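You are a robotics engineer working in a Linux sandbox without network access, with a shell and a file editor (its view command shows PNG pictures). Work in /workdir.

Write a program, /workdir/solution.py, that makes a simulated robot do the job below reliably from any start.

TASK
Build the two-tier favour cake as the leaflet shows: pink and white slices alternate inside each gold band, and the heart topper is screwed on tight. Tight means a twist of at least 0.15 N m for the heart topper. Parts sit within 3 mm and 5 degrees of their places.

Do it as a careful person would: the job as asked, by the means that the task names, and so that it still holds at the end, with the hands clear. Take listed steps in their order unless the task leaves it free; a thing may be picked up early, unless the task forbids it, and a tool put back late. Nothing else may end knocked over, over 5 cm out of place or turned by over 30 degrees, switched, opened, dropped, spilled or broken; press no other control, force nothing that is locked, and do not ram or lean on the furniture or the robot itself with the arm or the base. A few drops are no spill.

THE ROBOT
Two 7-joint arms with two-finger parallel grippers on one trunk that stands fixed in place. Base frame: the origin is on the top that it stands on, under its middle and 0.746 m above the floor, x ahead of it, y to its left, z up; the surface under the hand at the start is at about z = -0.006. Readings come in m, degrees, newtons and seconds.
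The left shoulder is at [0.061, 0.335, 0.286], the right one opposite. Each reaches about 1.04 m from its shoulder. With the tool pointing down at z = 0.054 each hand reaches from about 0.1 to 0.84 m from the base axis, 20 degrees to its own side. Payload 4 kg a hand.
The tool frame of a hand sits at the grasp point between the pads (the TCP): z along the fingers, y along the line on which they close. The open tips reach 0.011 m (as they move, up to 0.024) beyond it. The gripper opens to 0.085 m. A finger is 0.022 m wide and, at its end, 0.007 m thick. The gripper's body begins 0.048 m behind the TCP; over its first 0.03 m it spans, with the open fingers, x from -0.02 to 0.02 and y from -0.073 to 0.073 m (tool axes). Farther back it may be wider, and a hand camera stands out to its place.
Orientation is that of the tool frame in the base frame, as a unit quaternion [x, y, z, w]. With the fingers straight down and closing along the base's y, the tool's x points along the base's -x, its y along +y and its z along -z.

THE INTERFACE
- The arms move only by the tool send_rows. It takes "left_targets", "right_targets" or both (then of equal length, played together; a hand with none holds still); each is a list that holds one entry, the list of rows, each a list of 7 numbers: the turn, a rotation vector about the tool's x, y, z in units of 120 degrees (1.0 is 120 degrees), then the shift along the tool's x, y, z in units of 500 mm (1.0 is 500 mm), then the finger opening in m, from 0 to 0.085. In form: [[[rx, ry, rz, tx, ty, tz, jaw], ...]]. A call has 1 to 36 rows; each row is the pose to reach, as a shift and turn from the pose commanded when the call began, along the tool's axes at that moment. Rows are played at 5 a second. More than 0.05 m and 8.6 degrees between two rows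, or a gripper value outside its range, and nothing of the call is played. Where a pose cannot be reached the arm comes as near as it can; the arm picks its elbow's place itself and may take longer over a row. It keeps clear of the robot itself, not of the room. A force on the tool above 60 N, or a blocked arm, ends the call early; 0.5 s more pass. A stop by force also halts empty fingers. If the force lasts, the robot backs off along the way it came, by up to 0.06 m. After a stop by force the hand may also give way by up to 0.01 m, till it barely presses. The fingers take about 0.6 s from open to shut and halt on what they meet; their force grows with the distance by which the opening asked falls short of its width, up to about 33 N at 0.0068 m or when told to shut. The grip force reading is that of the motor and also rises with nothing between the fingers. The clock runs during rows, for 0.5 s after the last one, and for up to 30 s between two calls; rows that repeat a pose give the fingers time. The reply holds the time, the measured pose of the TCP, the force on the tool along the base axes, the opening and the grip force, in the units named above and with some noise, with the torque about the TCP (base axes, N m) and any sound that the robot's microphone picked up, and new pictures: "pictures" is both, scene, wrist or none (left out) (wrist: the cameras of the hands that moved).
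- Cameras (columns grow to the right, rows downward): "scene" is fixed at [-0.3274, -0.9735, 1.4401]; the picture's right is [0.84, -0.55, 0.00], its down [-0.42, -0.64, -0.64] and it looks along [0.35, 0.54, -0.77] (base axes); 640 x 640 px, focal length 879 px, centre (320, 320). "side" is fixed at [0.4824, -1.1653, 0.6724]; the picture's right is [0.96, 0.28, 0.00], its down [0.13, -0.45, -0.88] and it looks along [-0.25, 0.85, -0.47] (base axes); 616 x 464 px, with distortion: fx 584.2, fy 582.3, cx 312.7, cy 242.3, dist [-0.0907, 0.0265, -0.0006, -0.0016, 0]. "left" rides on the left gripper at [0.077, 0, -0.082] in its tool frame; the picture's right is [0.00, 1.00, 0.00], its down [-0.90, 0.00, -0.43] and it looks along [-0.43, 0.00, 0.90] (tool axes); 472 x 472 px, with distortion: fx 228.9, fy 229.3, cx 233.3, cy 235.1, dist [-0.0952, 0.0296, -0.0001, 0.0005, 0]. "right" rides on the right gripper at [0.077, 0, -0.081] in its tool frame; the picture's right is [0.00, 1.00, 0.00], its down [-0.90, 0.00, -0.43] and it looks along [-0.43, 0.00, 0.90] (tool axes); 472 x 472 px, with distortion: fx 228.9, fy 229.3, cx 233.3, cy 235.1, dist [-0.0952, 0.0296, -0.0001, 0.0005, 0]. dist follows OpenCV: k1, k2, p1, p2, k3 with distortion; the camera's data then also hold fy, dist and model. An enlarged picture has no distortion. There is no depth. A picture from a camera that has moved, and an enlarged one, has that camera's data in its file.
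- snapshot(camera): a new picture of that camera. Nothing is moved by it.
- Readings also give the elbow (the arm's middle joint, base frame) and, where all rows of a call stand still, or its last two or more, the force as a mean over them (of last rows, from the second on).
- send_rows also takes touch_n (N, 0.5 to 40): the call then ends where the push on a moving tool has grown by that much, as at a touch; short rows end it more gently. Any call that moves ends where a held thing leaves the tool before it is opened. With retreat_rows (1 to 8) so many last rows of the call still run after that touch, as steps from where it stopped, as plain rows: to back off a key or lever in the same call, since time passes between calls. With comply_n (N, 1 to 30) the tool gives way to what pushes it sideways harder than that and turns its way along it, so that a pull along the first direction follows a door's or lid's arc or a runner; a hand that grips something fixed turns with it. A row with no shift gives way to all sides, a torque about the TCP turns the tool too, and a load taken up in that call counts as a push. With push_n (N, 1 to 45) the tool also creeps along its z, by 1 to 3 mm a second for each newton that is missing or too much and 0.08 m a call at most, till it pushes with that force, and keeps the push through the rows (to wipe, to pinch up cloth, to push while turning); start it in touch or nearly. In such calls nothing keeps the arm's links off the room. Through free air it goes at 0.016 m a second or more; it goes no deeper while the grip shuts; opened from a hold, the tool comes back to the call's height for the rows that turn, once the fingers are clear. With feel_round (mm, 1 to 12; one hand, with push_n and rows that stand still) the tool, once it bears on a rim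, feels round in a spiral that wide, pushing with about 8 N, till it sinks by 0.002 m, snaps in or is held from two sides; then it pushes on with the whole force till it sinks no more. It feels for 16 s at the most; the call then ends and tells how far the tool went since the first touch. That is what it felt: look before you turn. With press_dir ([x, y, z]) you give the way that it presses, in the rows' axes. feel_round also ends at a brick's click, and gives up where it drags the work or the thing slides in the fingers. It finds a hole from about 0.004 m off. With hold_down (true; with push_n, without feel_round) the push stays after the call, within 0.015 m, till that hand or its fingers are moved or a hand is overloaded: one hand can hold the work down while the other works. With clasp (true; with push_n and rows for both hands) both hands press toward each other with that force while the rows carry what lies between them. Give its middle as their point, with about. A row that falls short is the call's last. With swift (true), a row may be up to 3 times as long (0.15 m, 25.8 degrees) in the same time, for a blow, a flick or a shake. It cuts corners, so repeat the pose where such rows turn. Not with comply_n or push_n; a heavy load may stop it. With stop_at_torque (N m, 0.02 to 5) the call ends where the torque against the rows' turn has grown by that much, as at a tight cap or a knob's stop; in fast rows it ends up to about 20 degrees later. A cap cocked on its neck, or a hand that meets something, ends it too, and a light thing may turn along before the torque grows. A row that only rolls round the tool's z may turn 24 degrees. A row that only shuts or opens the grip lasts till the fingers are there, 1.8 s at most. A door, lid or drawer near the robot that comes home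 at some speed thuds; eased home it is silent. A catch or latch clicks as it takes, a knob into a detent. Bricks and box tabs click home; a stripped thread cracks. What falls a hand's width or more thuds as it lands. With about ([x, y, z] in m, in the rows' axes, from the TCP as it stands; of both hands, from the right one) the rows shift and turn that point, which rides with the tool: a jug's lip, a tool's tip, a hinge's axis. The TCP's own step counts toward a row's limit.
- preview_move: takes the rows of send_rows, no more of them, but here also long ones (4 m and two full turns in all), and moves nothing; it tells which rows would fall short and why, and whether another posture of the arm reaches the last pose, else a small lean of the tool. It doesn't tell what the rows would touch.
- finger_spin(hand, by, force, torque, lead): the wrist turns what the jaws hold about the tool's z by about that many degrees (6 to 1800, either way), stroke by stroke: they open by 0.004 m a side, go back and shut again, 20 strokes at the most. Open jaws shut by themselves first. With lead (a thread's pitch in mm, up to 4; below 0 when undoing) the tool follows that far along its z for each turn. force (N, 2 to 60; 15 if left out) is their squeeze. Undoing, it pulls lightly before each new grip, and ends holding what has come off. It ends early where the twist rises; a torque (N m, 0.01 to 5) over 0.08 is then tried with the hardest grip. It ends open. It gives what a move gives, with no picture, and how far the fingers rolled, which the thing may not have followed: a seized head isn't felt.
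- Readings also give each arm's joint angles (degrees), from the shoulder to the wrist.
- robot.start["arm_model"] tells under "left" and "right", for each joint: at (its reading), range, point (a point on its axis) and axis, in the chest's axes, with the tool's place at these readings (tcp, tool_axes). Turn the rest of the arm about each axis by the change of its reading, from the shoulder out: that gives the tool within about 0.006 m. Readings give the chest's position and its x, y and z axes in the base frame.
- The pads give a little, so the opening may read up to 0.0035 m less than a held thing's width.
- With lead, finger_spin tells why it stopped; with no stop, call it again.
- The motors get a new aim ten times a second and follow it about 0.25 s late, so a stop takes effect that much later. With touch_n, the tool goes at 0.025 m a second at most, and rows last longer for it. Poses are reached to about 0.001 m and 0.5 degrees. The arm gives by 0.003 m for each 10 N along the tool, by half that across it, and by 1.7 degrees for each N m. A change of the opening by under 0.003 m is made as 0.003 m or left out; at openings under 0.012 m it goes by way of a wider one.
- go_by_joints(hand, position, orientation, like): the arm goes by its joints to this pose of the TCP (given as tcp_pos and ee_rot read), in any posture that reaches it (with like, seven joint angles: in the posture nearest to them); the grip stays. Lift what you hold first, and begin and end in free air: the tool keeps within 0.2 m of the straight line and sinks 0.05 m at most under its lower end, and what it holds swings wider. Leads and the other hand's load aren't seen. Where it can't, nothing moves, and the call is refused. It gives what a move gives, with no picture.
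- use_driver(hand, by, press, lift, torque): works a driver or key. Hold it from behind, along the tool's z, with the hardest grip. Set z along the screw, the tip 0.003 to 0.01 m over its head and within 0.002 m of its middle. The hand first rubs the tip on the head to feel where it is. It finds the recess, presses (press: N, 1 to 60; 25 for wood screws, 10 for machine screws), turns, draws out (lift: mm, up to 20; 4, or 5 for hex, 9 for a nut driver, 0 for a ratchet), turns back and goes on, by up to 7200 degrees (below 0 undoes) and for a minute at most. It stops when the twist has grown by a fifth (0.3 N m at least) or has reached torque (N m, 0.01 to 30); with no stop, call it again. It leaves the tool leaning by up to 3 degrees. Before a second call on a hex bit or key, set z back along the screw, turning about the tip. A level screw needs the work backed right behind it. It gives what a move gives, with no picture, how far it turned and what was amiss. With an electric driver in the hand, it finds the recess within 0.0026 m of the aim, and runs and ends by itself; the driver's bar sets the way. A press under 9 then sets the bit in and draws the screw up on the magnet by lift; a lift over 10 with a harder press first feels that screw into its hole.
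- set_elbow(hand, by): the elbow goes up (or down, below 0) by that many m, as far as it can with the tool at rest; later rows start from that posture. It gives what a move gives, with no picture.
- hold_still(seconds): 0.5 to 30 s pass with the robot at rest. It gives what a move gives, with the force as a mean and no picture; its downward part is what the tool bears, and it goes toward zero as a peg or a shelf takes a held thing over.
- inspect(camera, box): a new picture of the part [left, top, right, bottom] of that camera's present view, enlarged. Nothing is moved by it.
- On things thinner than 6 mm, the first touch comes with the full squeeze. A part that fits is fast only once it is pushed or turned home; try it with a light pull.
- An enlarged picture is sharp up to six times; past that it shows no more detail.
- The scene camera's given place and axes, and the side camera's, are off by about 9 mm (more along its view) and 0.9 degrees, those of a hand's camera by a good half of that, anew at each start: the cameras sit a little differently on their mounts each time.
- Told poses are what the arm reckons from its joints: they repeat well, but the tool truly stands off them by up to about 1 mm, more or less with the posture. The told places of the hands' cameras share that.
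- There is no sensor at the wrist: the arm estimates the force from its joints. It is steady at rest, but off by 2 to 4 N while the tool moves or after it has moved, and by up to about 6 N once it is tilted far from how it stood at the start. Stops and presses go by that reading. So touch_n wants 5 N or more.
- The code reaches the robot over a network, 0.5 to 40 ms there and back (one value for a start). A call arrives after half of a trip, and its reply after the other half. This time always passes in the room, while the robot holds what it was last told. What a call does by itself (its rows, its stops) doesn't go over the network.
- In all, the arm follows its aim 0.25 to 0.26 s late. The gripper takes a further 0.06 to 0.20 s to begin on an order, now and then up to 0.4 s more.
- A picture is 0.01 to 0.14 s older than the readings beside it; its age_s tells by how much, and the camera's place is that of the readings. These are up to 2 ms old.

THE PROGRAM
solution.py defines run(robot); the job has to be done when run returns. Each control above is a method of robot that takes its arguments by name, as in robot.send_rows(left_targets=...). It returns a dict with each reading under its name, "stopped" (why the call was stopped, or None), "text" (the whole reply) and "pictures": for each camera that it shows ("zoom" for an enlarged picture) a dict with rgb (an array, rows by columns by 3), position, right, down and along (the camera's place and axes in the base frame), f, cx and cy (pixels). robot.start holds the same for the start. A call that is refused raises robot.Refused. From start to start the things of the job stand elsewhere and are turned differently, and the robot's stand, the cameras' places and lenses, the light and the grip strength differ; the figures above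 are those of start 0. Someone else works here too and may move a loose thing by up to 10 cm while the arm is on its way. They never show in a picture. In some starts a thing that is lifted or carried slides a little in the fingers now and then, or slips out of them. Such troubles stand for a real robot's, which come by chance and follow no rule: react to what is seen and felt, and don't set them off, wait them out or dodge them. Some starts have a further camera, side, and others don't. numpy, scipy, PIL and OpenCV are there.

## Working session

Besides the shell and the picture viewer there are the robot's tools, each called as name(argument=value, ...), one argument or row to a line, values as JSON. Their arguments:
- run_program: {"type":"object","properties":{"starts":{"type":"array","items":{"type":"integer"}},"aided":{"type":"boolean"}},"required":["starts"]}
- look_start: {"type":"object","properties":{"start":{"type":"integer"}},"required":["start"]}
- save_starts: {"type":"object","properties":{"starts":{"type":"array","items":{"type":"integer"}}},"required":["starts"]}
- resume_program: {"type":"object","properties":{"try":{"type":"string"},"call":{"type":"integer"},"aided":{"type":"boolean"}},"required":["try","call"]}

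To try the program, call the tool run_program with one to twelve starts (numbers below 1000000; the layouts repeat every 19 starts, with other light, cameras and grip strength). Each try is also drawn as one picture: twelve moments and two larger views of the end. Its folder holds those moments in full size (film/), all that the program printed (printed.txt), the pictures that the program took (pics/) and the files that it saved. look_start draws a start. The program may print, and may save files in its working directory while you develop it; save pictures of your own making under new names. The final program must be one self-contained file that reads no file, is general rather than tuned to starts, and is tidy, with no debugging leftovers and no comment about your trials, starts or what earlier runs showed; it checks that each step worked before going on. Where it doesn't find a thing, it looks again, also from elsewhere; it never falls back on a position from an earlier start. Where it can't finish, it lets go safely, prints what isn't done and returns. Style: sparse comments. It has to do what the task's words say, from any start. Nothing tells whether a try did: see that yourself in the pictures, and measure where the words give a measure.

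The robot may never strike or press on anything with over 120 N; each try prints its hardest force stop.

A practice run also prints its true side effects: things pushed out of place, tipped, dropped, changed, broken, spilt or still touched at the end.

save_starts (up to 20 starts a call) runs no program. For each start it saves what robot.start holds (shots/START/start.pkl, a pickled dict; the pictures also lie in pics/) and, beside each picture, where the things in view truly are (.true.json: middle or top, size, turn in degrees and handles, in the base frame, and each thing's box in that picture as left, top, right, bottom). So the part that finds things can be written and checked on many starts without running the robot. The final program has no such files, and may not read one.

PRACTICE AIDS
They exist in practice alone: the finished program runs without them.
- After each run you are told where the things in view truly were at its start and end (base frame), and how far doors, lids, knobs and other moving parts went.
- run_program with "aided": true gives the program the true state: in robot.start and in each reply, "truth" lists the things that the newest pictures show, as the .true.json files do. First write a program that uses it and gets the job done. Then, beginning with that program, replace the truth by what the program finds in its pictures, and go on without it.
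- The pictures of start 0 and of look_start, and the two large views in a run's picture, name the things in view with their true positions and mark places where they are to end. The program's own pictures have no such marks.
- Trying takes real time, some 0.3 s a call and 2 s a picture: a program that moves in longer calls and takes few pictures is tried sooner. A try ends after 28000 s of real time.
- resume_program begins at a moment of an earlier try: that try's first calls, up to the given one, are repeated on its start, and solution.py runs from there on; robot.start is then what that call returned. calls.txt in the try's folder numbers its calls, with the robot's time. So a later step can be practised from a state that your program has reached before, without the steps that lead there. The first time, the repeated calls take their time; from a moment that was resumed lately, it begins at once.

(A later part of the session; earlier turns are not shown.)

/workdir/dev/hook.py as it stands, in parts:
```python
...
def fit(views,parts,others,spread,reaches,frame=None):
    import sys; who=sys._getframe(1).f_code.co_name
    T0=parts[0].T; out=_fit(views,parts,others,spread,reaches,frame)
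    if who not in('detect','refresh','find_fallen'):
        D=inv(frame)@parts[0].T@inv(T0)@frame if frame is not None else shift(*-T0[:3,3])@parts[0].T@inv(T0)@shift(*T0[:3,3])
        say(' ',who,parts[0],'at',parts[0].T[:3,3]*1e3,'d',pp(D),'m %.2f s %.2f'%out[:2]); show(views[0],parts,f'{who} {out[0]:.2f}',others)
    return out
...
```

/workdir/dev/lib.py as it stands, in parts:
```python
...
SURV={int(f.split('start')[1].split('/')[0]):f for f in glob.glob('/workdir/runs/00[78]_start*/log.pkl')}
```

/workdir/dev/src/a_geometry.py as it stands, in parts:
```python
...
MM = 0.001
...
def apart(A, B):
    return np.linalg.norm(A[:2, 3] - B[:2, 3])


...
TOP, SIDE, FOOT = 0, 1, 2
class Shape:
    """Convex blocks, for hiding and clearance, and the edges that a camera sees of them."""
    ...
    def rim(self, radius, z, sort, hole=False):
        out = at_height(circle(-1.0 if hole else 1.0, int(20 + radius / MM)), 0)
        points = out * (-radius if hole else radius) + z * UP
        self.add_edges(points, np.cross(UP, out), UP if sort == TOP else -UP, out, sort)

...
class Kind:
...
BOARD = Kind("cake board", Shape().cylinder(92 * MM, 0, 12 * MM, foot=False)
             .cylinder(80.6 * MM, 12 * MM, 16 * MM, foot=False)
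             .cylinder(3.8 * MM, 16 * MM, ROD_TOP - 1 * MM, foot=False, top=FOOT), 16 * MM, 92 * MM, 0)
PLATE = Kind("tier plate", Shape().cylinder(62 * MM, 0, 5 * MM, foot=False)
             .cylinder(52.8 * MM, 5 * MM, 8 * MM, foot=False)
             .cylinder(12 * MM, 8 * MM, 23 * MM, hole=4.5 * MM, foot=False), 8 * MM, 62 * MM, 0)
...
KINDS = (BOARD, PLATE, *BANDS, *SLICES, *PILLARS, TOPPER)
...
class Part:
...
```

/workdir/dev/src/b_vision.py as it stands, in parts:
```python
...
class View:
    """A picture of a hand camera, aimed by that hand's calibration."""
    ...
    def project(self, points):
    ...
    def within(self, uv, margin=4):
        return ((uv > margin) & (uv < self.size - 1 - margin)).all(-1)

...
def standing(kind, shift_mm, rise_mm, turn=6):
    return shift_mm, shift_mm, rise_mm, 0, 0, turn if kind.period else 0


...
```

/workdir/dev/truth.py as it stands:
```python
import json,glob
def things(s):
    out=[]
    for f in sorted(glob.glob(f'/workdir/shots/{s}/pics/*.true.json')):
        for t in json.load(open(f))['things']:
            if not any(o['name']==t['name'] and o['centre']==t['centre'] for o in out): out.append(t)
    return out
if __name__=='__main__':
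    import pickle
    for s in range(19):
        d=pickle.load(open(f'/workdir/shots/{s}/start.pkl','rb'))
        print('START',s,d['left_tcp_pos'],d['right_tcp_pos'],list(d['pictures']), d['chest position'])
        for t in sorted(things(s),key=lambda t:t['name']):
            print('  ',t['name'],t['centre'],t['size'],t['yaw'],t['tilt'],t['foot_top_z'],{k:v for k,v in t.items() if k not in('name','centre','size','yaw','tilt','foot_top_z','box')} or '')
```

View /workdir/dev/v.png

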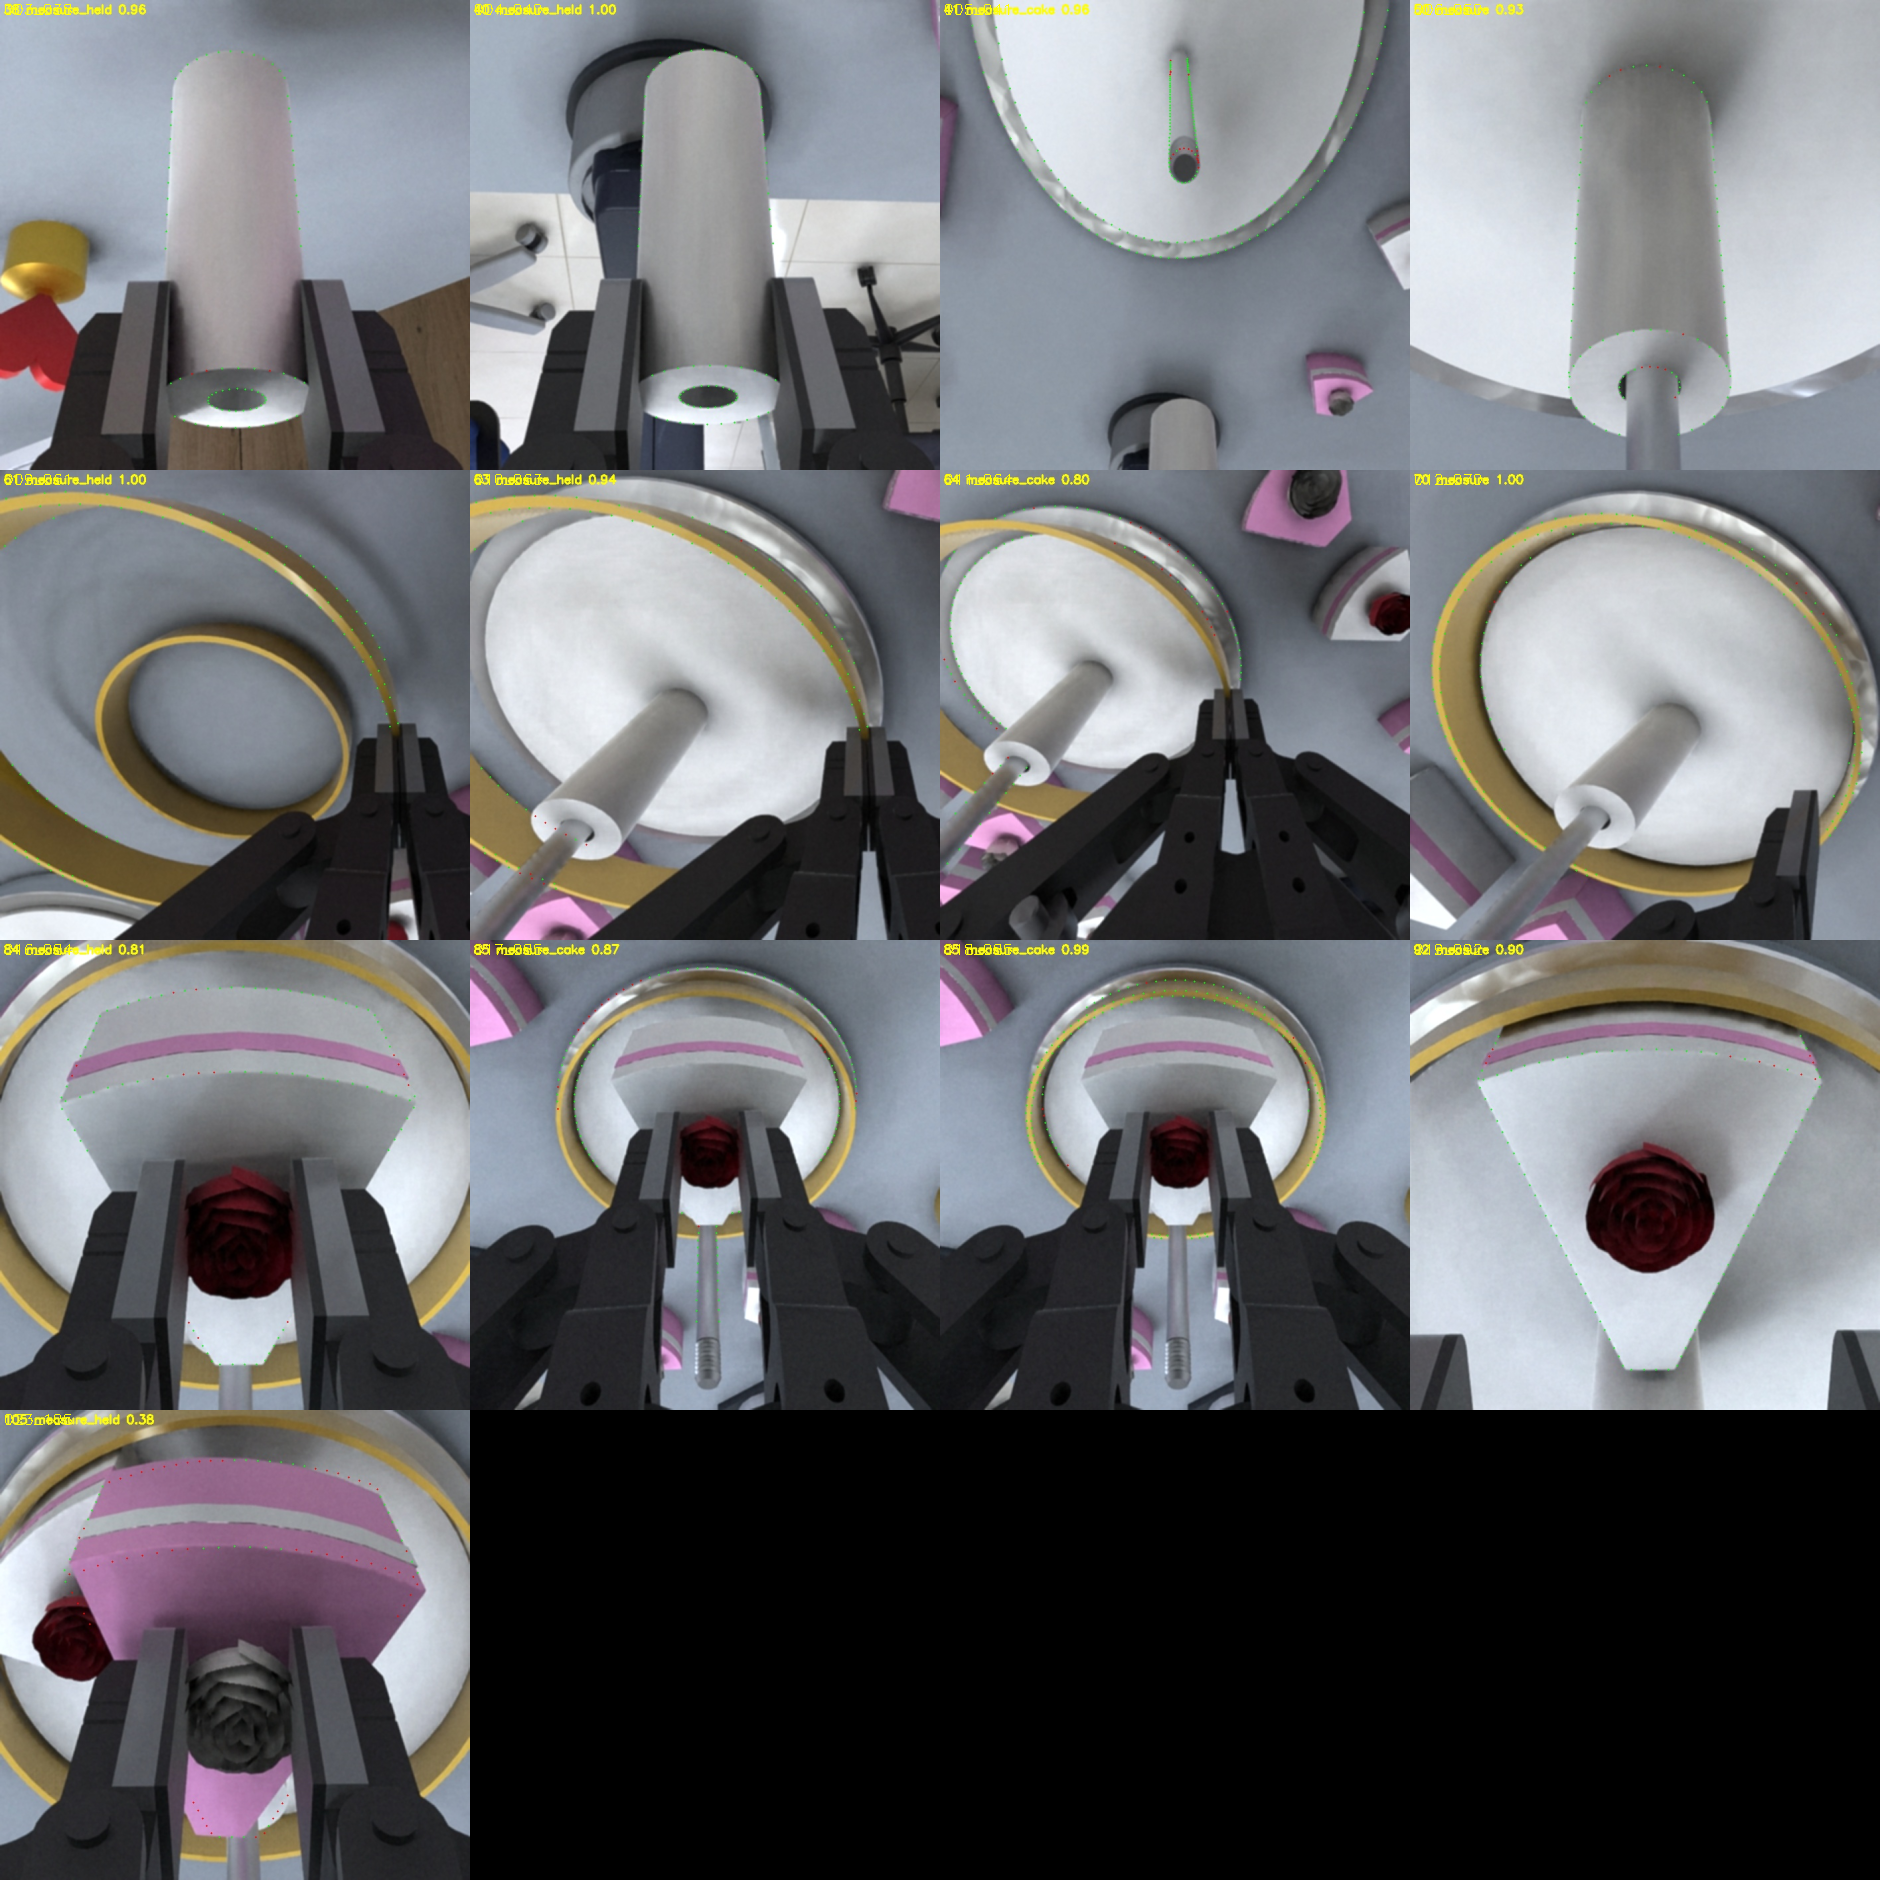

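```bash
cd /workdir/dev && cat > t7.py <<'E'
from lib import *
from collections import defaultdict
R=defaultdict(list); K={k.name:k for k in KINDS}
def ring(r,z,hole=False): 
    s=Shape(); s.rim(r,z,TOP,hole); return Kind('ring',s,z,r,0)
for s in sorted(SURV):
    L=[e for e in pickle.load(open(SURV[s],'rb')) if e['tag']=='wide']; sv,PP=pickle.load(open(f'cal{s}.pkl','rb'))
    for h in sv:
        m,eye,tab=sv[h]; V=[View(e['pic'],m,eye,.085) for e in L if e['hand']==h]; P=[Part(K[n],T.copy(),c) for n,T,c in PP]
        for p in P:
            p.T[2,3]=tab
            if sum(v.within(v.project(p.T[None,:3,3]),20)[0] and apart(v.T,p.T)<.25 for v in V)<3: continue
            o=[q for q in P if q is not p]; mt,_=fit(V,[p],o,standing(p.kind,2,3),(3,2,2,1.5,1.5))
            if mt>.75:
                R[p.kind.name].append(p.T[2,3]-tab)
                for r,z in {BOARD:((92,12),(80.6,16)),PLATE:((62,5),(52.8,8),(12,23))}.get(p.kind,()):
                    q=Part(ring(r*MM,z*MM),p.T.copy()); fit(V,[q],o,standing(q.kind,2,3),(2,1.5,1.5,1.5)); R[f'{p.kind.name} {r} {z}'].append(q.T[2,3]-tab)
for k,v in sorted(R.items()): print(k,len(v),round(np.median(v)*1e3,2),round(np.std(v)*1e3,2))
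E
python t7.py
```

```text
cake board 14 0.26 0.31
cake board 80.6 16 14 0.41 0.38
cake board 92 12 14 0.01 0.34
large band 9 0.17 0.36
large slice 84 0.33 0.54
long pillar 11 -0.08 0.48
short pillar 12 -0.19 0.64
small band 9 -0.07 0.38
small slice 60 -0.04 0.48
tier plate 13 -0.39 0.62
tier plate 12 23 13 0.1 0.77
tier plate 52.8 8 13 -0.47 0.65
tier plate 62 5 13 -0.58 0.56
```

```bash
cd /workdir/dev; wc -l src/*.py; cat src/a_geometry.py
```

```text
  286 src/a_geometry.py
  324 src/b_vision.py
  129 src/c_arm.py
   77 src/d_plan.py
  290 src/e_job.py
 1106 total
"""Builds the two-tier favour cake, guided by the two hand cameras."""
from dataclasses import dataclass, replace
from functools import cache
from itertools import product

import cv2
import numpy as np
from scipy import ndimage
from scipy.spatial.transform import Rotation

MM = 0.001
DEG = np.pi / 180
UP = np.array([0.0, 0.0, 1.0])


# ---------------------------------------------------------------- poses

def pose(p=(0, 0, 0), rot=(0, 0, 0)):
    T = np.eye(4)
    T[:3, :3] = Rotation.from_rotvec(rot).as_matrix()
    T[:3, 3] = p
    return T


def shift(x=0.0, y=0.0, z=0.0):
    return pose((x, y, z))


def spin(angle):
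    return pose(rot=(0, 0, angle))


def inv(T):
    out = np.eye(4)
    out[:3, :3] = T[:3, :3].T
    out[:3, 3] = -T[:3, :3].T @ T[:3, 3]
    return out


def apply(T, points):
    return np.asarray(points) @ T[:3, :3].T + T[:3, 3]


def rotvec(T):
    return Rotation.from_matrix(T[:3, :3]).as_rotvec()


def heading(T):
    return np.arctan2(T[1, 0], T[0, 0])


def lean(T):
    return np.arccos(np.clip(T[2, 2], -1, 1))


def wrap(angle, period=2 * np.pi):
    return (angle + period / 2) % period - period / 2


def apart(A, B):
    return np.linalg.norm(A[:2, 3] - B[:2, 3])


def unit(v):
    return v / np.linalg.norm(v, axis=-1, keepdims=True)


def circle(radius, count):
    a = np.arange(count) * 2 * np.pi / count
    return radius * np.stack([np.cos(a), np.sin(a)], 1)


def at_height(xy, z):
    return np.c_[xy, np.full(len(xy), z)]


# ---------------------------------------------------------------- shapes

TOP, SIDE, FOOT = 0, 1, 2


class Shape:
    """Convex blocks, for hiding and clearance, and the edges that a camera sees of them."""

    def __init__(self):
        self.blocks = []
        self.cloud = np.zeros((0, 3))
        self.edges = np.zeros((0, 13))  # point, tangent, the two faces' normals, sort
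        self.barrels = []

    def block(self, polygon, z0, z1, frame=np.eye(4)):
        polygon = np.asarray(polygon, float)
        side = np.roll(polygon, -1, 0) - polygon
        normals = at_height(unit(np.c_[side[:, 1], -side[:, 0]]), 0)
        offsets = np.r_[(normals[:, :2] * polygon).sum(1), z1, -z0]
        turned = np.vstack([normals, UP, -UP]) @ frame[:3, :3].T
        self.blocks.append(np.c_[turned, -offsets - turned @ frame[:3, 3]])
        levels = np.linspace(z0, z1, 2 + int((z1 - z0) / (12 * MM)))
        outline = np.vstack([polygon, (polygon + side / 2)[np.linalg.norm(side, axis=1) > 15 * MM]])
        self.cloud = np.vstack([self.cloud] + [apply(frame, at_height(outline, z)) for z in levels])
        return normals

    def box(self, x, y, z):
        self.block([(x[0], y[0]), (x[1], y[0]), (x[1], y[1]), (x[0], y[1])], *z)
        return self

    def add_edges(self, points, tangents, face_a, face_b, sort, frame=np.eye(4)):
        turned = [np.broadcast_to(v, points.shape) @ frame[:3, :3].T for v in (tangents, face_a, face_b)]
        rows = np.column_stack([apply(frame, points), *turned, np.full(len(points), sort)])
        self.edges = np.vstack([self.edges, rows])

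    def rim(self, radius, z, sort, hole=False):
        out = at_height(circle(-1.0 if hole else 1.0, int(20 + radius / MM)), 0)
        points = out * (-radius if hole else radius) + z * UP
        self.add_edges(points, np.cross(UP, out), UP if sort == TOP else -UP, out, sort)

    def prism(self, polygon, z0, z1, frame=np.eye(4), sorts=(TOP, FOOT)):
        polygon = np.asarray(polygon, float)
        normals = self.block(polygon, z0, z1, frame)
        for i, (a, b) in enumerate(zip(polygon, np.roll(polygon, -1, 0))):
            count = max(2, int(np.linalg.norm(b - a) / (2.2 * MM)))
            xy = a + (b - a) * (np.arange(count)[:, None] + 0.5) / count
            along = np.cross(UP, normals[i])
            self.add_edges(at_height(xy, z1), along, UP, normals[i], sorts[0], frame)
            self.add_edges(at_height(xy, z0), along, -UP, normals[i], sorts[1], frame)
            if normals[i] @ normals[i - 1] < 0.7 and z1 - z0 > 10 * MM:
                points = np.r_[a, 0] + np.linspace(z0 + 2 * MM, z1 - 2 * MM, 10)[:, None] * UP
                self.add_edges(points, UP, normals[i], normals[i - 1], SIDE, frame)
        return self

    def cylinder(self, radius, z0, z1, hole=0.0, foot=True, top=TOP):
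        self.block(circle(radius, 16 if radius < 20 * MM else 32), z0, z1)
        self.rim(radius, z1, TOP)
        self.edges[-int(20 + radius / MM):, 12] = top
        if hole:
            self.rim(hole, z1, TOP, hole=True)
        if foot:
            self.rim(radius, z0, FOOT)
        if z1 - z0 > 12 * MM:
            self.barrels.append((radius, z0, z1))
        return self

    def band(self, inner, outer, height):
        a, b = circle(inner, 24), circle(outer, 24)
        for i in range(24):
            self.block([a[i - 1], b[i - 1], b[i], a[i]], 0, height)
        for radius, hole in ((outer, False), (inner, True)):
            self.rim(radius, height, TOP, hole)
            self.rim(radius, 0, FOOT, hole)
        return self

    def outline(self, eye):
        """The edges that face a camera at eye: points, tangents and sorts."""
        e = self.edges
        sight = unit(eye - e[:, :3])
        a, b = (sight * e[:, 6:9]).sum(1), (sight * e[:, 9:12]).sum(1)
        keep = np.maximum(a, b) > np.where(e[:, 12] == TOP, 0.05, 0.12)
        rows = [e[keep][:, [0, 1, 2, 3, 4, 5, 12]]]
        for radius, z0, z1 in self.barrels:
            distance = np.hypot(eye[0], eye[1])
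            if distance > 1.5 * radius:
                for sign in (-1, 1):
                    angle = np.arctan2(eye[1], eye[0]) + sign * np.arccos(radius / distance)
                    line = np.tile([radius * np.cos(angle), radius * np.sin(angle), 0, 0, 0, 1, SIDE],
                                   (int((z1 - z0) / (3.5 * MM)), 1))
                    line[:, 2] = np.linspace(z0 + 2 * MM, z1 - 2 * MM, len(line))
                    rows.append(line)
        rows = np.vstack(rows)
        return rows[:, :3], rows[:, 3:6], rows[:, 6]


class Solids:
    """Shapes at their poses, to test sight lines and clearance against."""

    def __init__(self, placed):
        blocks = [block @ inv(T) for shape, T in placed for block in shape.blocks]
        self.planes = np.vstack(blocks) if blocks else np.array([[0, 0, 1.0, 10.0]])
        self.first = np.cumsum([0] + [len(b) for b in blocks[:-1]])

    def distance(self, points):
        outside = points @ self.planes[:, :3].T + self.planes[:, 3]
        return np.maximum.reduceat(outside, self.first, axis=1).min(1)

    def hide(self, points, eye):
        sight = eye - points
        start = points + 1.5 * MM * unit(sight)
        outside = start @ self.planes[:, :3].T + self.planes[:, 3] + 0.2 * MM
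        rate = sight @ self.planes[:, :3].T + 1e-12
        t = -outside / rate
        enter = np.maximum.reduceat(np.where(rate < 0, t, 0), self.first, axis=1)
        leave = np.minimum.reduceat(np.where(rate > 0, t, 1), self.first, axis=1)
        return (enter < leave).any(1)


@dataclass(eq=False)
class Kind:
    name: str
    shape: Shape
    height: float  # of the face that it is known by
    radius: float  # of its footprint
    period: float  # the turn after which it looks the same; 0 if round


ROD_TOP = 153 * MM
ROSE_HEIGHT = 16 * MM


def slice_kind(name, outer, tip_width, half_angle, height, rose_at, rose_radius):
    angles = np.linspace(-half_angle, half_angle, 7)
    arc = outer * np.stack([np.cos(angles), np.sin(angles)], 1)
    polygon = np.vstack([(13 * MM, -tip_width / 2), arc, (13 * MM, tip_width / 2)]) - (rose_at, 0)
    shape = Shape().prism(polygon, 0, height)
    shape.block(circle(rose_radius + 0.2 * MM, 12), height, height + ROSE_HEIGHT)
    kind = Kind(name, shape, height, 0.85 * np.linalg.norm(polygon, axis=1).mean(), 2 * np.pi)
    kind.rose_at, kind.rose_radius = rose_at, rose_radius
    return kind


def pillar_kind(name, height):
    return Kind(name, Shape().cylinder(12 * MM, 0, height, hole=4.5 * MM), height, 12 * MM, 0)


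def band_kind(name, inner, outer, height):
    return Kind(name, Shape().band(inner, outer, height), height, (inner + outer) / 2, 0)


def topper_kind():
    half = np.array([(2, 21), (14, 32.5), (16.6, 36.3), (17.5, 40.5), (16.5, 44.5), (13.9, 47.4), (10.1, 48.9),
                     (6.2, 48.7)]) * MM
    shape = Shape().cylinder(13.45 * MM, 0, 16 * MM)
    shape.prism(np.vstack([half, half[::-1] * (-1, 1)]), -2.9 * MM, 2.9 * MM, pose(rot=(np.pi / 2, 0, 0)),
                sorts=(SIDE, SIDE))
    shape.edges = shape.edges[(abs(shape.edges[:, 0]) > 6 * MM) | (shape.edges[:, 2] < 45 * MM)]
    return Kind("heart topper", shape, 48.5 * MM, 15 * MM, np.pi)


BOARD = Kind("cake board", Shape().cylinder(92 * MM, 0, 12 * MM, foot=False)
             .cylinder(80.6 * MM, 12 * MM, 16 * MM, foot=False)
             .cylinder(3.8 * MM, 16 * MM, ROD_TOP - 1 * MM, foot=False, top=FOOT), 16 * MM, 92 * MM, 0)
PLATE = Kind("tier plate", Shape().cylinder(62 * MM, 0, 5 * MM, foot=False)
             .cylinder(52.8 * MM, 5 * MM, 8 * MM, foot=False)
             .cylinder(12 * MM, 8 * MM, 23 * MM, hole=4.5 * MM, foot=False), 8 * MM, 62 * MM, 0)
LONG_PILLAR = pillar_kind("long pillar", 66 * MM)
SHORT_PILLAR = pillar_kind("short pillar", 36 * MM)
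LARGE_BAND = band_kind("large band", 81.7 * MM, 84.5 * MM, 20 * MM)
SMALL_BAND = band_kind("small band", 53.8 * MM, 56.6 * MM, 18 * MM)
LARGE_SLICE = slice_kind("large slice", 79.5 * MM, 9.9 * MM, 22.2 * DEG, 42 * MM, 53.5 * MM, 11 * MM)
SMALL_SLICE = slice_kind("small slice", 51.5 * MM, 14.2 * MM, 29.55 * DEG, 32 * MM, 34.8 * MM, 9.4 * MM)
TOPPER = topper_kind()
SLICES = (LARGE_SLICE, SMALL_SLICE)
BANDS = (LARGE_BAND, SMALL_BAND)
PILLARS = (LONG_PILLAR, SHORT_PILLAR)
KINDS = (BOARD, PLATE, *BANDS, *SLICES, *PILLARS, TOPPER)


@dataclass(eq=False)
class Part:
    kind: Kind
    T: np.ndarray
    colour: str = ""
    match: float = 0.0

    def __str__(self):
        return f"{self.colour} {self.kind.name}".strip()


def tip_reach(opening):
    return np.sqrt((57.1 * MM) ** 2 - (opening / 2 - 5 * MM) ** 2) - 32.4 * MM


@cache
def hand_shape(opening, spare=0.0, wrist=True):
    """The hand in the tool frame; without the wrist, just what its own camera sees of it."""
    shape, tip, y = Shape(), tip_reach(opening) / MM, opening / MM / 2
    boxes = [((-20, 20), (-40, 40), (-80, -48))]
    for s in (-1, 1):
        boxes += [((-11, 11), (s * y, s * (y + 7.2)), (tip - 40, tip)),
                  ((-11, 11), (s * y, s * (y + 14.5)), (tip - 40, tip - 6.5)),
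                  ((-14, 14), (s * min(y, 20), s * (y + 30)), (tip - 52, tip - 35)),
                  ((-20, 20), (s * min(y, 20), s * min(y + 53, 76)), (-80, tip - 50))]
    if wrist:
        boxes += [((-55, 97), (-28, 28), (-115, -82)), ((-40, 40), (-42, 42), (-115, -80)),
                  ((-55, 85), (-56, 56), (-330, -115))]
    for box in boxes:
        shape.box(*(np.sort(box) * MM + (-spare, spare)))
    return shape
```

```bash
cd /workdir/dev; cat src/b_vision.py
```

```text
# ---------------------------------------------------------------- seeing

class View:
    """A picture of a hand camera, aimed by that hand's calibration."""

    def __init__(self, picture, mount, eye, opening):
        self.image = cv2.GaussianBlur(picture["rgb"].astype(np.float32), (0, 0), 0.8) + 12
        self.size = np.array(self.image.shape[1::-1])
        self.focal = np.array([picture["f"], picture.get("fy", picture["f"])])
        self.centre = np.array([picture["cx"], picture["cy"]]) - 0.5
        self.dist = picture.get("dist", np.zeros(5))
        self.tool = camera_pose(picture) @ inv(mount)
        self.gripper = (hand_shape(round(opening, 3), 1.3 * MM, wrist=False), self.tool)
        self.aim(mount @ eye)

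    def aim(self, mount):
        self.T = self.tool @ mount
        self.eye = self.T[:3, 3]

    def project(self, points):
        q = (points - self.eye) @ self.T[:3, :3]
        x, y = q[:, :2].T / np.maximum(q[:, 2], 1e-3)
        k1, k2, p1, p2, k3 = self.dist
        r = x * x + y * y
        gain = 1 + r * (k1 + r * (k2 + r * k3))
        bent = [x * gain + 2 * p1 * x * y + p2 * (r + 2 * x * x), y * gain + p1 * (r + 2 * y * y) + 2 * p2 * x * y]
        return np.stack(bent, 1) * self.focal + self.centre

    def within(self, uv, margin=4):
        return ((uv > margin) & (uv < self.size - 1 - margin)).all(-1)

    def sample(self, uv):
        uv = np.clip(uv, -10, 5000).astype(np.float32)
        return cv2.remap(self.image, uv[..., 0], uv[..., 1], cv2.INTER_LINEAR, borderMode=cv2.BORDER_REPLICATE)

    def solids(self, parts):
        return Solids([self.gripper] + [(p.kind.shape, p.T) for p in parts])

    def sees(self, points, solids):
        return self.within(self.project(points)) & ~solids.hide(points, self.eye)

    def colours(self, points):
        return np.log(self.sample(self.project(points)[None])[0])

    def colour(self, points):
        return np.median(self.colours(points), axis=0)

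    def scale(self, point):
        return self.focal[0] / max((point - self.eye) @ self.T[:3, 2], 0.03)

    def nearest_edges(self, uv, normal, reach, top):
        """Offset and strength of the likeliest edge along each normal; a top face is the redder side."""
        steps = np.arange(-reach - 1.5, reach + 1.6, 0.5)
        line = uv[:, None] + normal[:, None] * steps[:, None]
        across = normal[:, None, ::-1] * (-1, 1)
        profile = np.mean([self.sample(line + k * across) for k in (-1.5, 0, 1.5)], axis=0)
        change = profile[:, 2:] - profile[:, :-2]
        slope, steps = np.linalg.norm(change, axis=2), steps[1:-1]
        peak = (slope[:, 1:-1] >= slope[:, :-2]) & (slope[:, 1:-1] > slope[:, 2:])
        wrong_way = top[:, None] & (change[..., 0] > 0.25 * slope)
        strength = slope / profile[:, 1:-1].mean(2)
        merit = (np.minimum(strength, 0.12) * np.where(wrong_way, 0.3, 1) * np.exp(-(steps / reach) ** 2))[:, 1:-1] * peak
        best, row = merit.argmax(1) + 1, np.arange(len(uv))
        a, b, c = slope[row, best - 1], slope[row, best], slope[row, best + 1]
        offset = steps[best] + np.clip(0.25 * (a - c) / np.minimum(a - 2 * b + c, -1e-9), -0.3, 0.3)
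        return offset, strength[row, best] * (merit.max(1) > 0) * np.where(wrong_way[row, best], 0.6, 1)


def camera_pose(picture):
    axes = np.array([picture["right"], picture["down"], picture["along"]]).T
    return pose(picture["position"], Rotation.from_matrix(axes).as_rotvec())


class Edges:
    """Where a view shows the edges of a part, searched within reach of where they should be."""

    def __init__(self, view, part, solids, reach):
        self.view, self.part = view, part
        local, tangents, sort = part.kind.shape.outline(apply(inv(part.T), view.eye))
        points = apply(part.T, local)
        seen = view.sees(points, solids)
        self.shown = seen[sort != FOOT].mean() if (sort != FOOT).any() else 0.0
        self.local, points, self.sort = local[seen], points[seen], sort[seen]
        self.target, self.normal = np.zeros((2, 0, 2))
        self.weight, self.hit = np.zeros((2, 0))
        if not seen.any():
            return
        uv = view.project(points)
        along = view.project(points + 1e-4 * tangents[seen] @ part.T[:3, :3].T) - uv
        self.normal = unit(along[:, ::-1] * (-1, 1) + 1e-12)
        scale = view.scale(points.mean(0))
        pixels = np.clip(reach * scale, 1.5, 40)
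        offset, strength = view.nearest_edges(uv, self.normal, pixels, self.sort == TOP)
        self.target = uv + offset[:, None] * self.normal
        noise = 0.4 + 0.1 * MM * scale
        self.weight = (np.clip(strength / 0.06, 0, 1) ** 2 / (1 + (3 * offset / pixels) ** 2) ** 2
                       * np.where(self.sort == FOOT, 0.3, 1) / noise ** 2)
        self.hit = (abs(offset) < 0.6 + 0.25 * MM * scale) & (strength > 0.025)

    def equations(self, T):
        """World points, how each edge's pixel moves with its point, and the pixel errors."""
        points = apply(T, self.local)
        uv = self.view.project(points)
        rate = [((self.view.project(points + 1e-5 * axis) - uv) * self.normal).sum(1) / 1e-5 for axis in np.eye(3)]
        return points, np.stack(rate, 1), ((self.target - uv) * self.normal).sum(1)


def motion_rows(points, rate, frame):
    """How the pixel errors change with a small shift and turn in that frame."""
    return np.c_[rate @ frame[:3, :3], np.cross(points - frame[:3, 3], rate) @ frame[:3, :3]]


def fit(views, parts, others, spread, reaches, frame=None):
    """Moves the parts together onto their edges; returns the share of edges met and the share in view.

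    spread is how far they may shift (mm) and turn (degrees) along the axes of frame."""
    frame = shift(*parts[0].T[:3, 3]) if frame is None else frame
    spread = np.maximum(np.array(spread) * np.repeat([MM, DEG], 3), 1e-7)
    before, x = [p.T for p in parts], np.zeros(6)
    for reach in reaches:
        found = []
        for view in views:
            solids = view.solids(others + parts)
            found += [Edges(view, p, solids, reach * MM) for p in parts]
        H, g = np.diag(spread ** -2.0), -x / spread ** 2
        for edges in found:
            points, rate, error = edges.equations(edges.part.T)
            J = motion_rows(points, rate, frame @ shift(*x[:3]))
            H += J.T @ (J * edges.weight[:, None])
            g += J.T @ (edges.weight * error)
        x += np.linalg.solve(H, g)
        for p, T in zip(parts, before):
            p.T = frame @ pose(x[:3], x[3:]) @ inv(frame) @ T
    hits = np.concatenate([e.hit[e.sort != FOOT] for e in found])
    return hits.sum() / max(len(hits), 15), np.mean([e.shown for e in found])


def standing(kind, shift_mm, rise_mm, turn=6):
    return shift_mm, shift_mm, rise_mm, 0, 0, turn if kind.period else 0


def table_colour(view, table):
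    x, y = np.meshgrid(np.arange(0.08, 0.5, 0.012), np.arange(-0.5, 0.5, 0.012))
    points = at_height(np.c_[x.ravel(), y.ravel()], table)
    points = points[view.sees(points, view.solids([]))]
    colours = view.colours(points)
    tint = colours - colours.mean(1, keepdims=True)
    grey = colours[np.linalg.norm(tint - np.median(tint, axis=0), axis=1) < 0.06]
    return np.percentile(grey, 35, axis=0) if len(grey) else np.median(colours, axis=0)


def colour_name(c):
    """Names a colour given in log units against the table's."""
    red, blue = c[0] - c[1], c[2] - c[1]
    if red > 0.55 and blue < 0.35 * red:
        return "red"
    if blue < -0.33 and red > 0.1:
        return "gold"
    if red > 0.28 and blue > 0.1 * red:
        return "pink"
    return "white" if c.mean() > 0.12 else "grey"


def colour_of(view, part, table_shade):
    """The part's colour if it is one that its kind comes in, else None."""
    kind = part.kind

    def name(points):
        points = apply(part.T, points)
        points = points[view.sees(points, view.solids([]))]
        return colour_name(view.colour(points) - table_shade) if len(points) else None

    if kind in SLICES:
        top = kind.shape.edges[kind.shape.edges[:, 12] == TOP]
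        face = view.colour(apply(part.T, top[:, :3] - 2.5 * MM * top[:, 9:12])) - table_shade
        rose = view.colour(apply(part.T, at_height(circle(4 * MM, 8), kind.height + 12 * MM))) - table_shade
        if (face - rose).mean() < 0.2 or face[0] < 0:
            return None
        return "white" if rose[0] - rose[1] > face[0] - face[1] + 0.1 else "pink"
    if kind in PILLARS:
        wanted = "white" if kind is LONG_PILLAR else "pink"
        return wanted if name(at_height(circle(8.5 * MM, 16), kind.height)) == wanted else None
    if kind in BANDS:
        return "gold" if name(at_height(circle(kind.radius, 40), kind.height)) == "gold" else None
    if kind is TOPPER:
        return "red" if name(np.array([(x, 0, 42 * MM) for x in (-9 * MM, -5 * MM, 5 * MM, 9 * MM)])) == "red" else None
    return "white" if name(at_height(circle(0.7 * kind.radius, 24), kind.height)) == "white" else None


CELL = 1.5 * MM


def guesses(view, kind, table, table_shade):
    """Poses at which the view suggests an upright part of that kind."""
    ahead = view.eye[:2] + 0.25 * view.eye[2] * unit(view.T[:2, 2] + 1e-9)
    span, pad = int(min(1.15 * view.eye[2], 0.42) / CELL), 70
    grid = np.stack(np.mgrid[-span:span, -span:span], -1) * CELL + ahead

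    def level(height):
        """The view laid flat at that height, as red, green and blue against the table's, and where it holds."""
        uv = view.project(at_height(grid.reshape(-1, 2), table + height)).reshape(grid.shape)
        flat = cv2.GaussianBlur(np.log(view.sample(uv)), (0, 0), 0.6) - table_shade.astype(np.float32)
        return *flat.transpose(2, 0, 1), view.within(uv).astype(np.float32)

    def gold(height):
        red, green, blue, valid = level(height)
        return np.pad(np.clip((green - blue) / 0.4, 0, 1) * np.clip(red / 0.3 + 1, 0, 1) * valid, pad)

    def correlate(image, offsets, weights=1.0):
        total = np.zeros(grid.shape[:2], np.float32)
        for (i, j), w in zip(np.round(offsets / CELL).astype(int) + pad, np.broadcast_to(weights, len(offsets))):
            total += np.float32(w) * image[i:i + 2 * span, j:j + 2 * span]
        return total / len(offsets)

    angles = np.arange(0, kind.period, 7.5 * DEG) if kind in SLICES else np.zeros(1)
    if kind in BANDS:
        rim = gold(kind.height)
        scores = [correlate(rim, circle(kind.radius, 60)) - 0.5 * correlate(rim, circle(kind.radius - 15 * MM, 30))]
    elif kind is TOPPER:
        red, green, blue, valid = level(39 * MM)
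        heart = np.pad(np.clip((red - np.maximum(green, blue) - 0.3) / 0.5, 0, 1) * (red > -0.8) * valid, pad)
        scores = [0.6 * correlate(heart, circle(2 * MM, 6)) + 0.6 * correlate(gold(14 * MM), circle(9 * MM, 12)) - 0.1]
    else:
        red, _, _, valid = level(kind.height)
        gradient = np.stack(np.gradient(red))
        gradient *= valid / np.maximum(np.hypot(*gradient), 0.04)
        gx, gy = np.pad(gradient[0], pad), np.pad(gradient[1], pad)
        e = kind.shape.edges
        e = e[(e[:, 12] == TOP) & (abs(e[:, 2] - kind.height) < 5 * MM)]
        e = e[::max(1, len(e) // 30)]
        scores = [correlate(gx, e[:, :2] @ turn, -(e[:, 9:11] @ turn)[:, 0])
                  + correlate(gy, e[:, :2] @ turn, -(e[:, 9:11] @ turn)[:, 1])
                  for turn in (spin(a)[:2, :2].T for a in angles)]
    scores = np.array(scores)
    best = scores.max(0) * (grid[..., 0] > -0.02) * (grid[..., 0] < 0.66)
    peaks = np.argwhere((best == ndimage.maximum_filter(best, 15)) & (best > (0.3 if kind.radius > 0.05 else 0.55)))
    peaks = sorted(peaks, key=lambda ij: -best[tuple(ij)])[:16 if kind in SLICES + PILLARS else 3]
    return [shift(*grid[i, j], table) @ spin(angles[scores[:, i, j].argmax()] + extra)
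            for i, j in peaks for extra in np.arange(8 if kind is TOPPER else 1) * np.pi / 8]


def overlap(a, b):
    """Whether two parts on the table would fill the same space."""
    if a.kind in BANDS and b.kind in BANDS:
        return a.kind is b.kind
    small, large = sorted((a, b), key=lambda p: p.kind.radius)
    if large.kind in BANDS and apart(a.T, b.T) + small.kind.radius < large.kind.radius - 8 * MM:
        return False
    return apart(a.T, b.T) < large.kind.radius + 0.3 * small.kind.radius


def detect(view, table, kinds=KINDS, known=(), rise=0.7, least=0.75):
    """The upright parts that the view shows on the table, beside the known ones."""
    table_shade = table_colour(view, table)
    known, found = list(known), []
    for kind in kinds:
        for T in guesses(view, kind, table, table_shade):
            part = Part(kind, T)
            if any(overlap(part, p) for p in known) or not (kind in BANDS or colour_of(view, part, table_shade)):
                continue
            part.match, shown = fit([view], [part], known, standing(kind, 4, rise, 15), (5, 4, 3, 2.5, 2, 1.5))
            part.colour = colour_of(view, part, table_shade)
            if part.colour and part.match > least and shown > 0.55 and abs(part.T[2, 3] - table) < 3 * rise * MM + 2 * MM:
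                found.append(part)
    kept = []
    for part in sorted(found, key=lambda p: -p.match - 2 * p.kind.radius):
        if not any(overlap(part, p) for p in kept):
            kept.append(part)
    return kept


def agreed_parts(views, table):
    """What several views show alike, once the camera's unknown offset across the tool is taken out."""
    seen = [(v.tool[:2, :2], p) for v in views for p in detect(v, table, rise=6, least=0.55)]
    if not seen:
        return [], np.zeros(3)
    turns, xy = np.array([t for t, _ in seen]), np.array([p.T[:2, 3] for _, p in seen])
    alike = np.array([[str(p) == str(q) for _, q in seen] for _, p in seen])

    def closeness(offset):
        moved = xy + turns @ offset
        return alike * np.exp(-((moved - moved[:, None]) ** 2).sum(2) / (9 * MM) ** 2)

    offset = max(np.mgrid[-24:25, -24:25].reshape(2, -1).T * MM, key=lambda o: closeness(o).sum())
    near, parts = closeness(offset), []
    for i in np.argsort(-near.sum(1)):
        part = seen[i][1]
        part.T[:2, 3] = near[i] @ (xy + turns @ offset) / near[i].sum()
        if near[i].sum() > 1.3 and not any(overlap(part, p) for p in parts):
            parts.append(part)
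    return parts, np.r_[offset, 0]


def calibrate(views, mount, table):
    """The camera's true seat on its hand, the table's height and the parts on it, adjusted together."""
    parts, offset = agreed_parts(views, table)
    first_part, first_view = 7, 7 + 3 * len(parts)
    spread = np.r_[[6 * MM] * 3, [0.6 * DEG] * 3, 10 * MM, np.tile([20 * MM, 20 * MM, 20 * DEG], len(parts)),
                   np.tile([0.35 * MM] * 3 + [0.05 * DEG] * 3, len(views))]
    x = np.r_[offset @ mount[:3, :3], 0, 0, 0, table, np.zeros(len(spread) - 7)]
    mean = np.r_[np.zeros(6), x[6:]]
    before, tools = [shift(*p.T[:2, 3]) @ spin(heading(p.T)) for p in parts], [v.tool for v in views]
    for reach in (10, 10, 8, 8, 6, 5, 4, 3, 2.5, 2, 2, 1.5, 1.5, 1.5):
        for part, T, (dx, dy, turn) in zip(parts, before, x[first_part:first_view].reshape(-1, 3)):
            part.T = shift(dx, dy, x[6]) @ T @ spin(turn)
        H, g, hits = np.diag(spread ** -2.0), (mean - x) / spread ** 2, []
        for i, (view, slack) in enumerate(zip(views, x[first_view:].reshape(-1, 6))):
            view.tool = tools[i] @ pose(slack[:3], slack[3:])
            view.aim(mount @ pose(x[:3], x[3:6]))
            solids = view.solids(parts)
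            for j, part in enumerate(parts):
                edges = Edges(view, part, solids, reach * MM)
                points, rate, error = edges.equations(part.T)
                J, k, n = np.zeros((len(points), len(x))), first_part + 3 * j, first_view + 6 * i
                J[:, :6] = -motion_rows(points, rate, view.T)
                J[:, [k, k + 1, 6, k + 2]] = motion_rows(points, rate, shift(*part.T[:3, 3]))[:, [0, 1, 2, 5]]
                J[:, n:n + 6] = -motion_rows(points, rate, view.tool)
                H += J.T @ (J * edges.weight[:, None])
                g += J.T @ (edges.weight * error)
                hits += list(edges.hit[edges.sort == TOP])
        x += np.linalg.solve(H, g)
    return pose(x[:3], x[3:6]), x[6], parts, sum(hits) / max(len(hits), 500)
```

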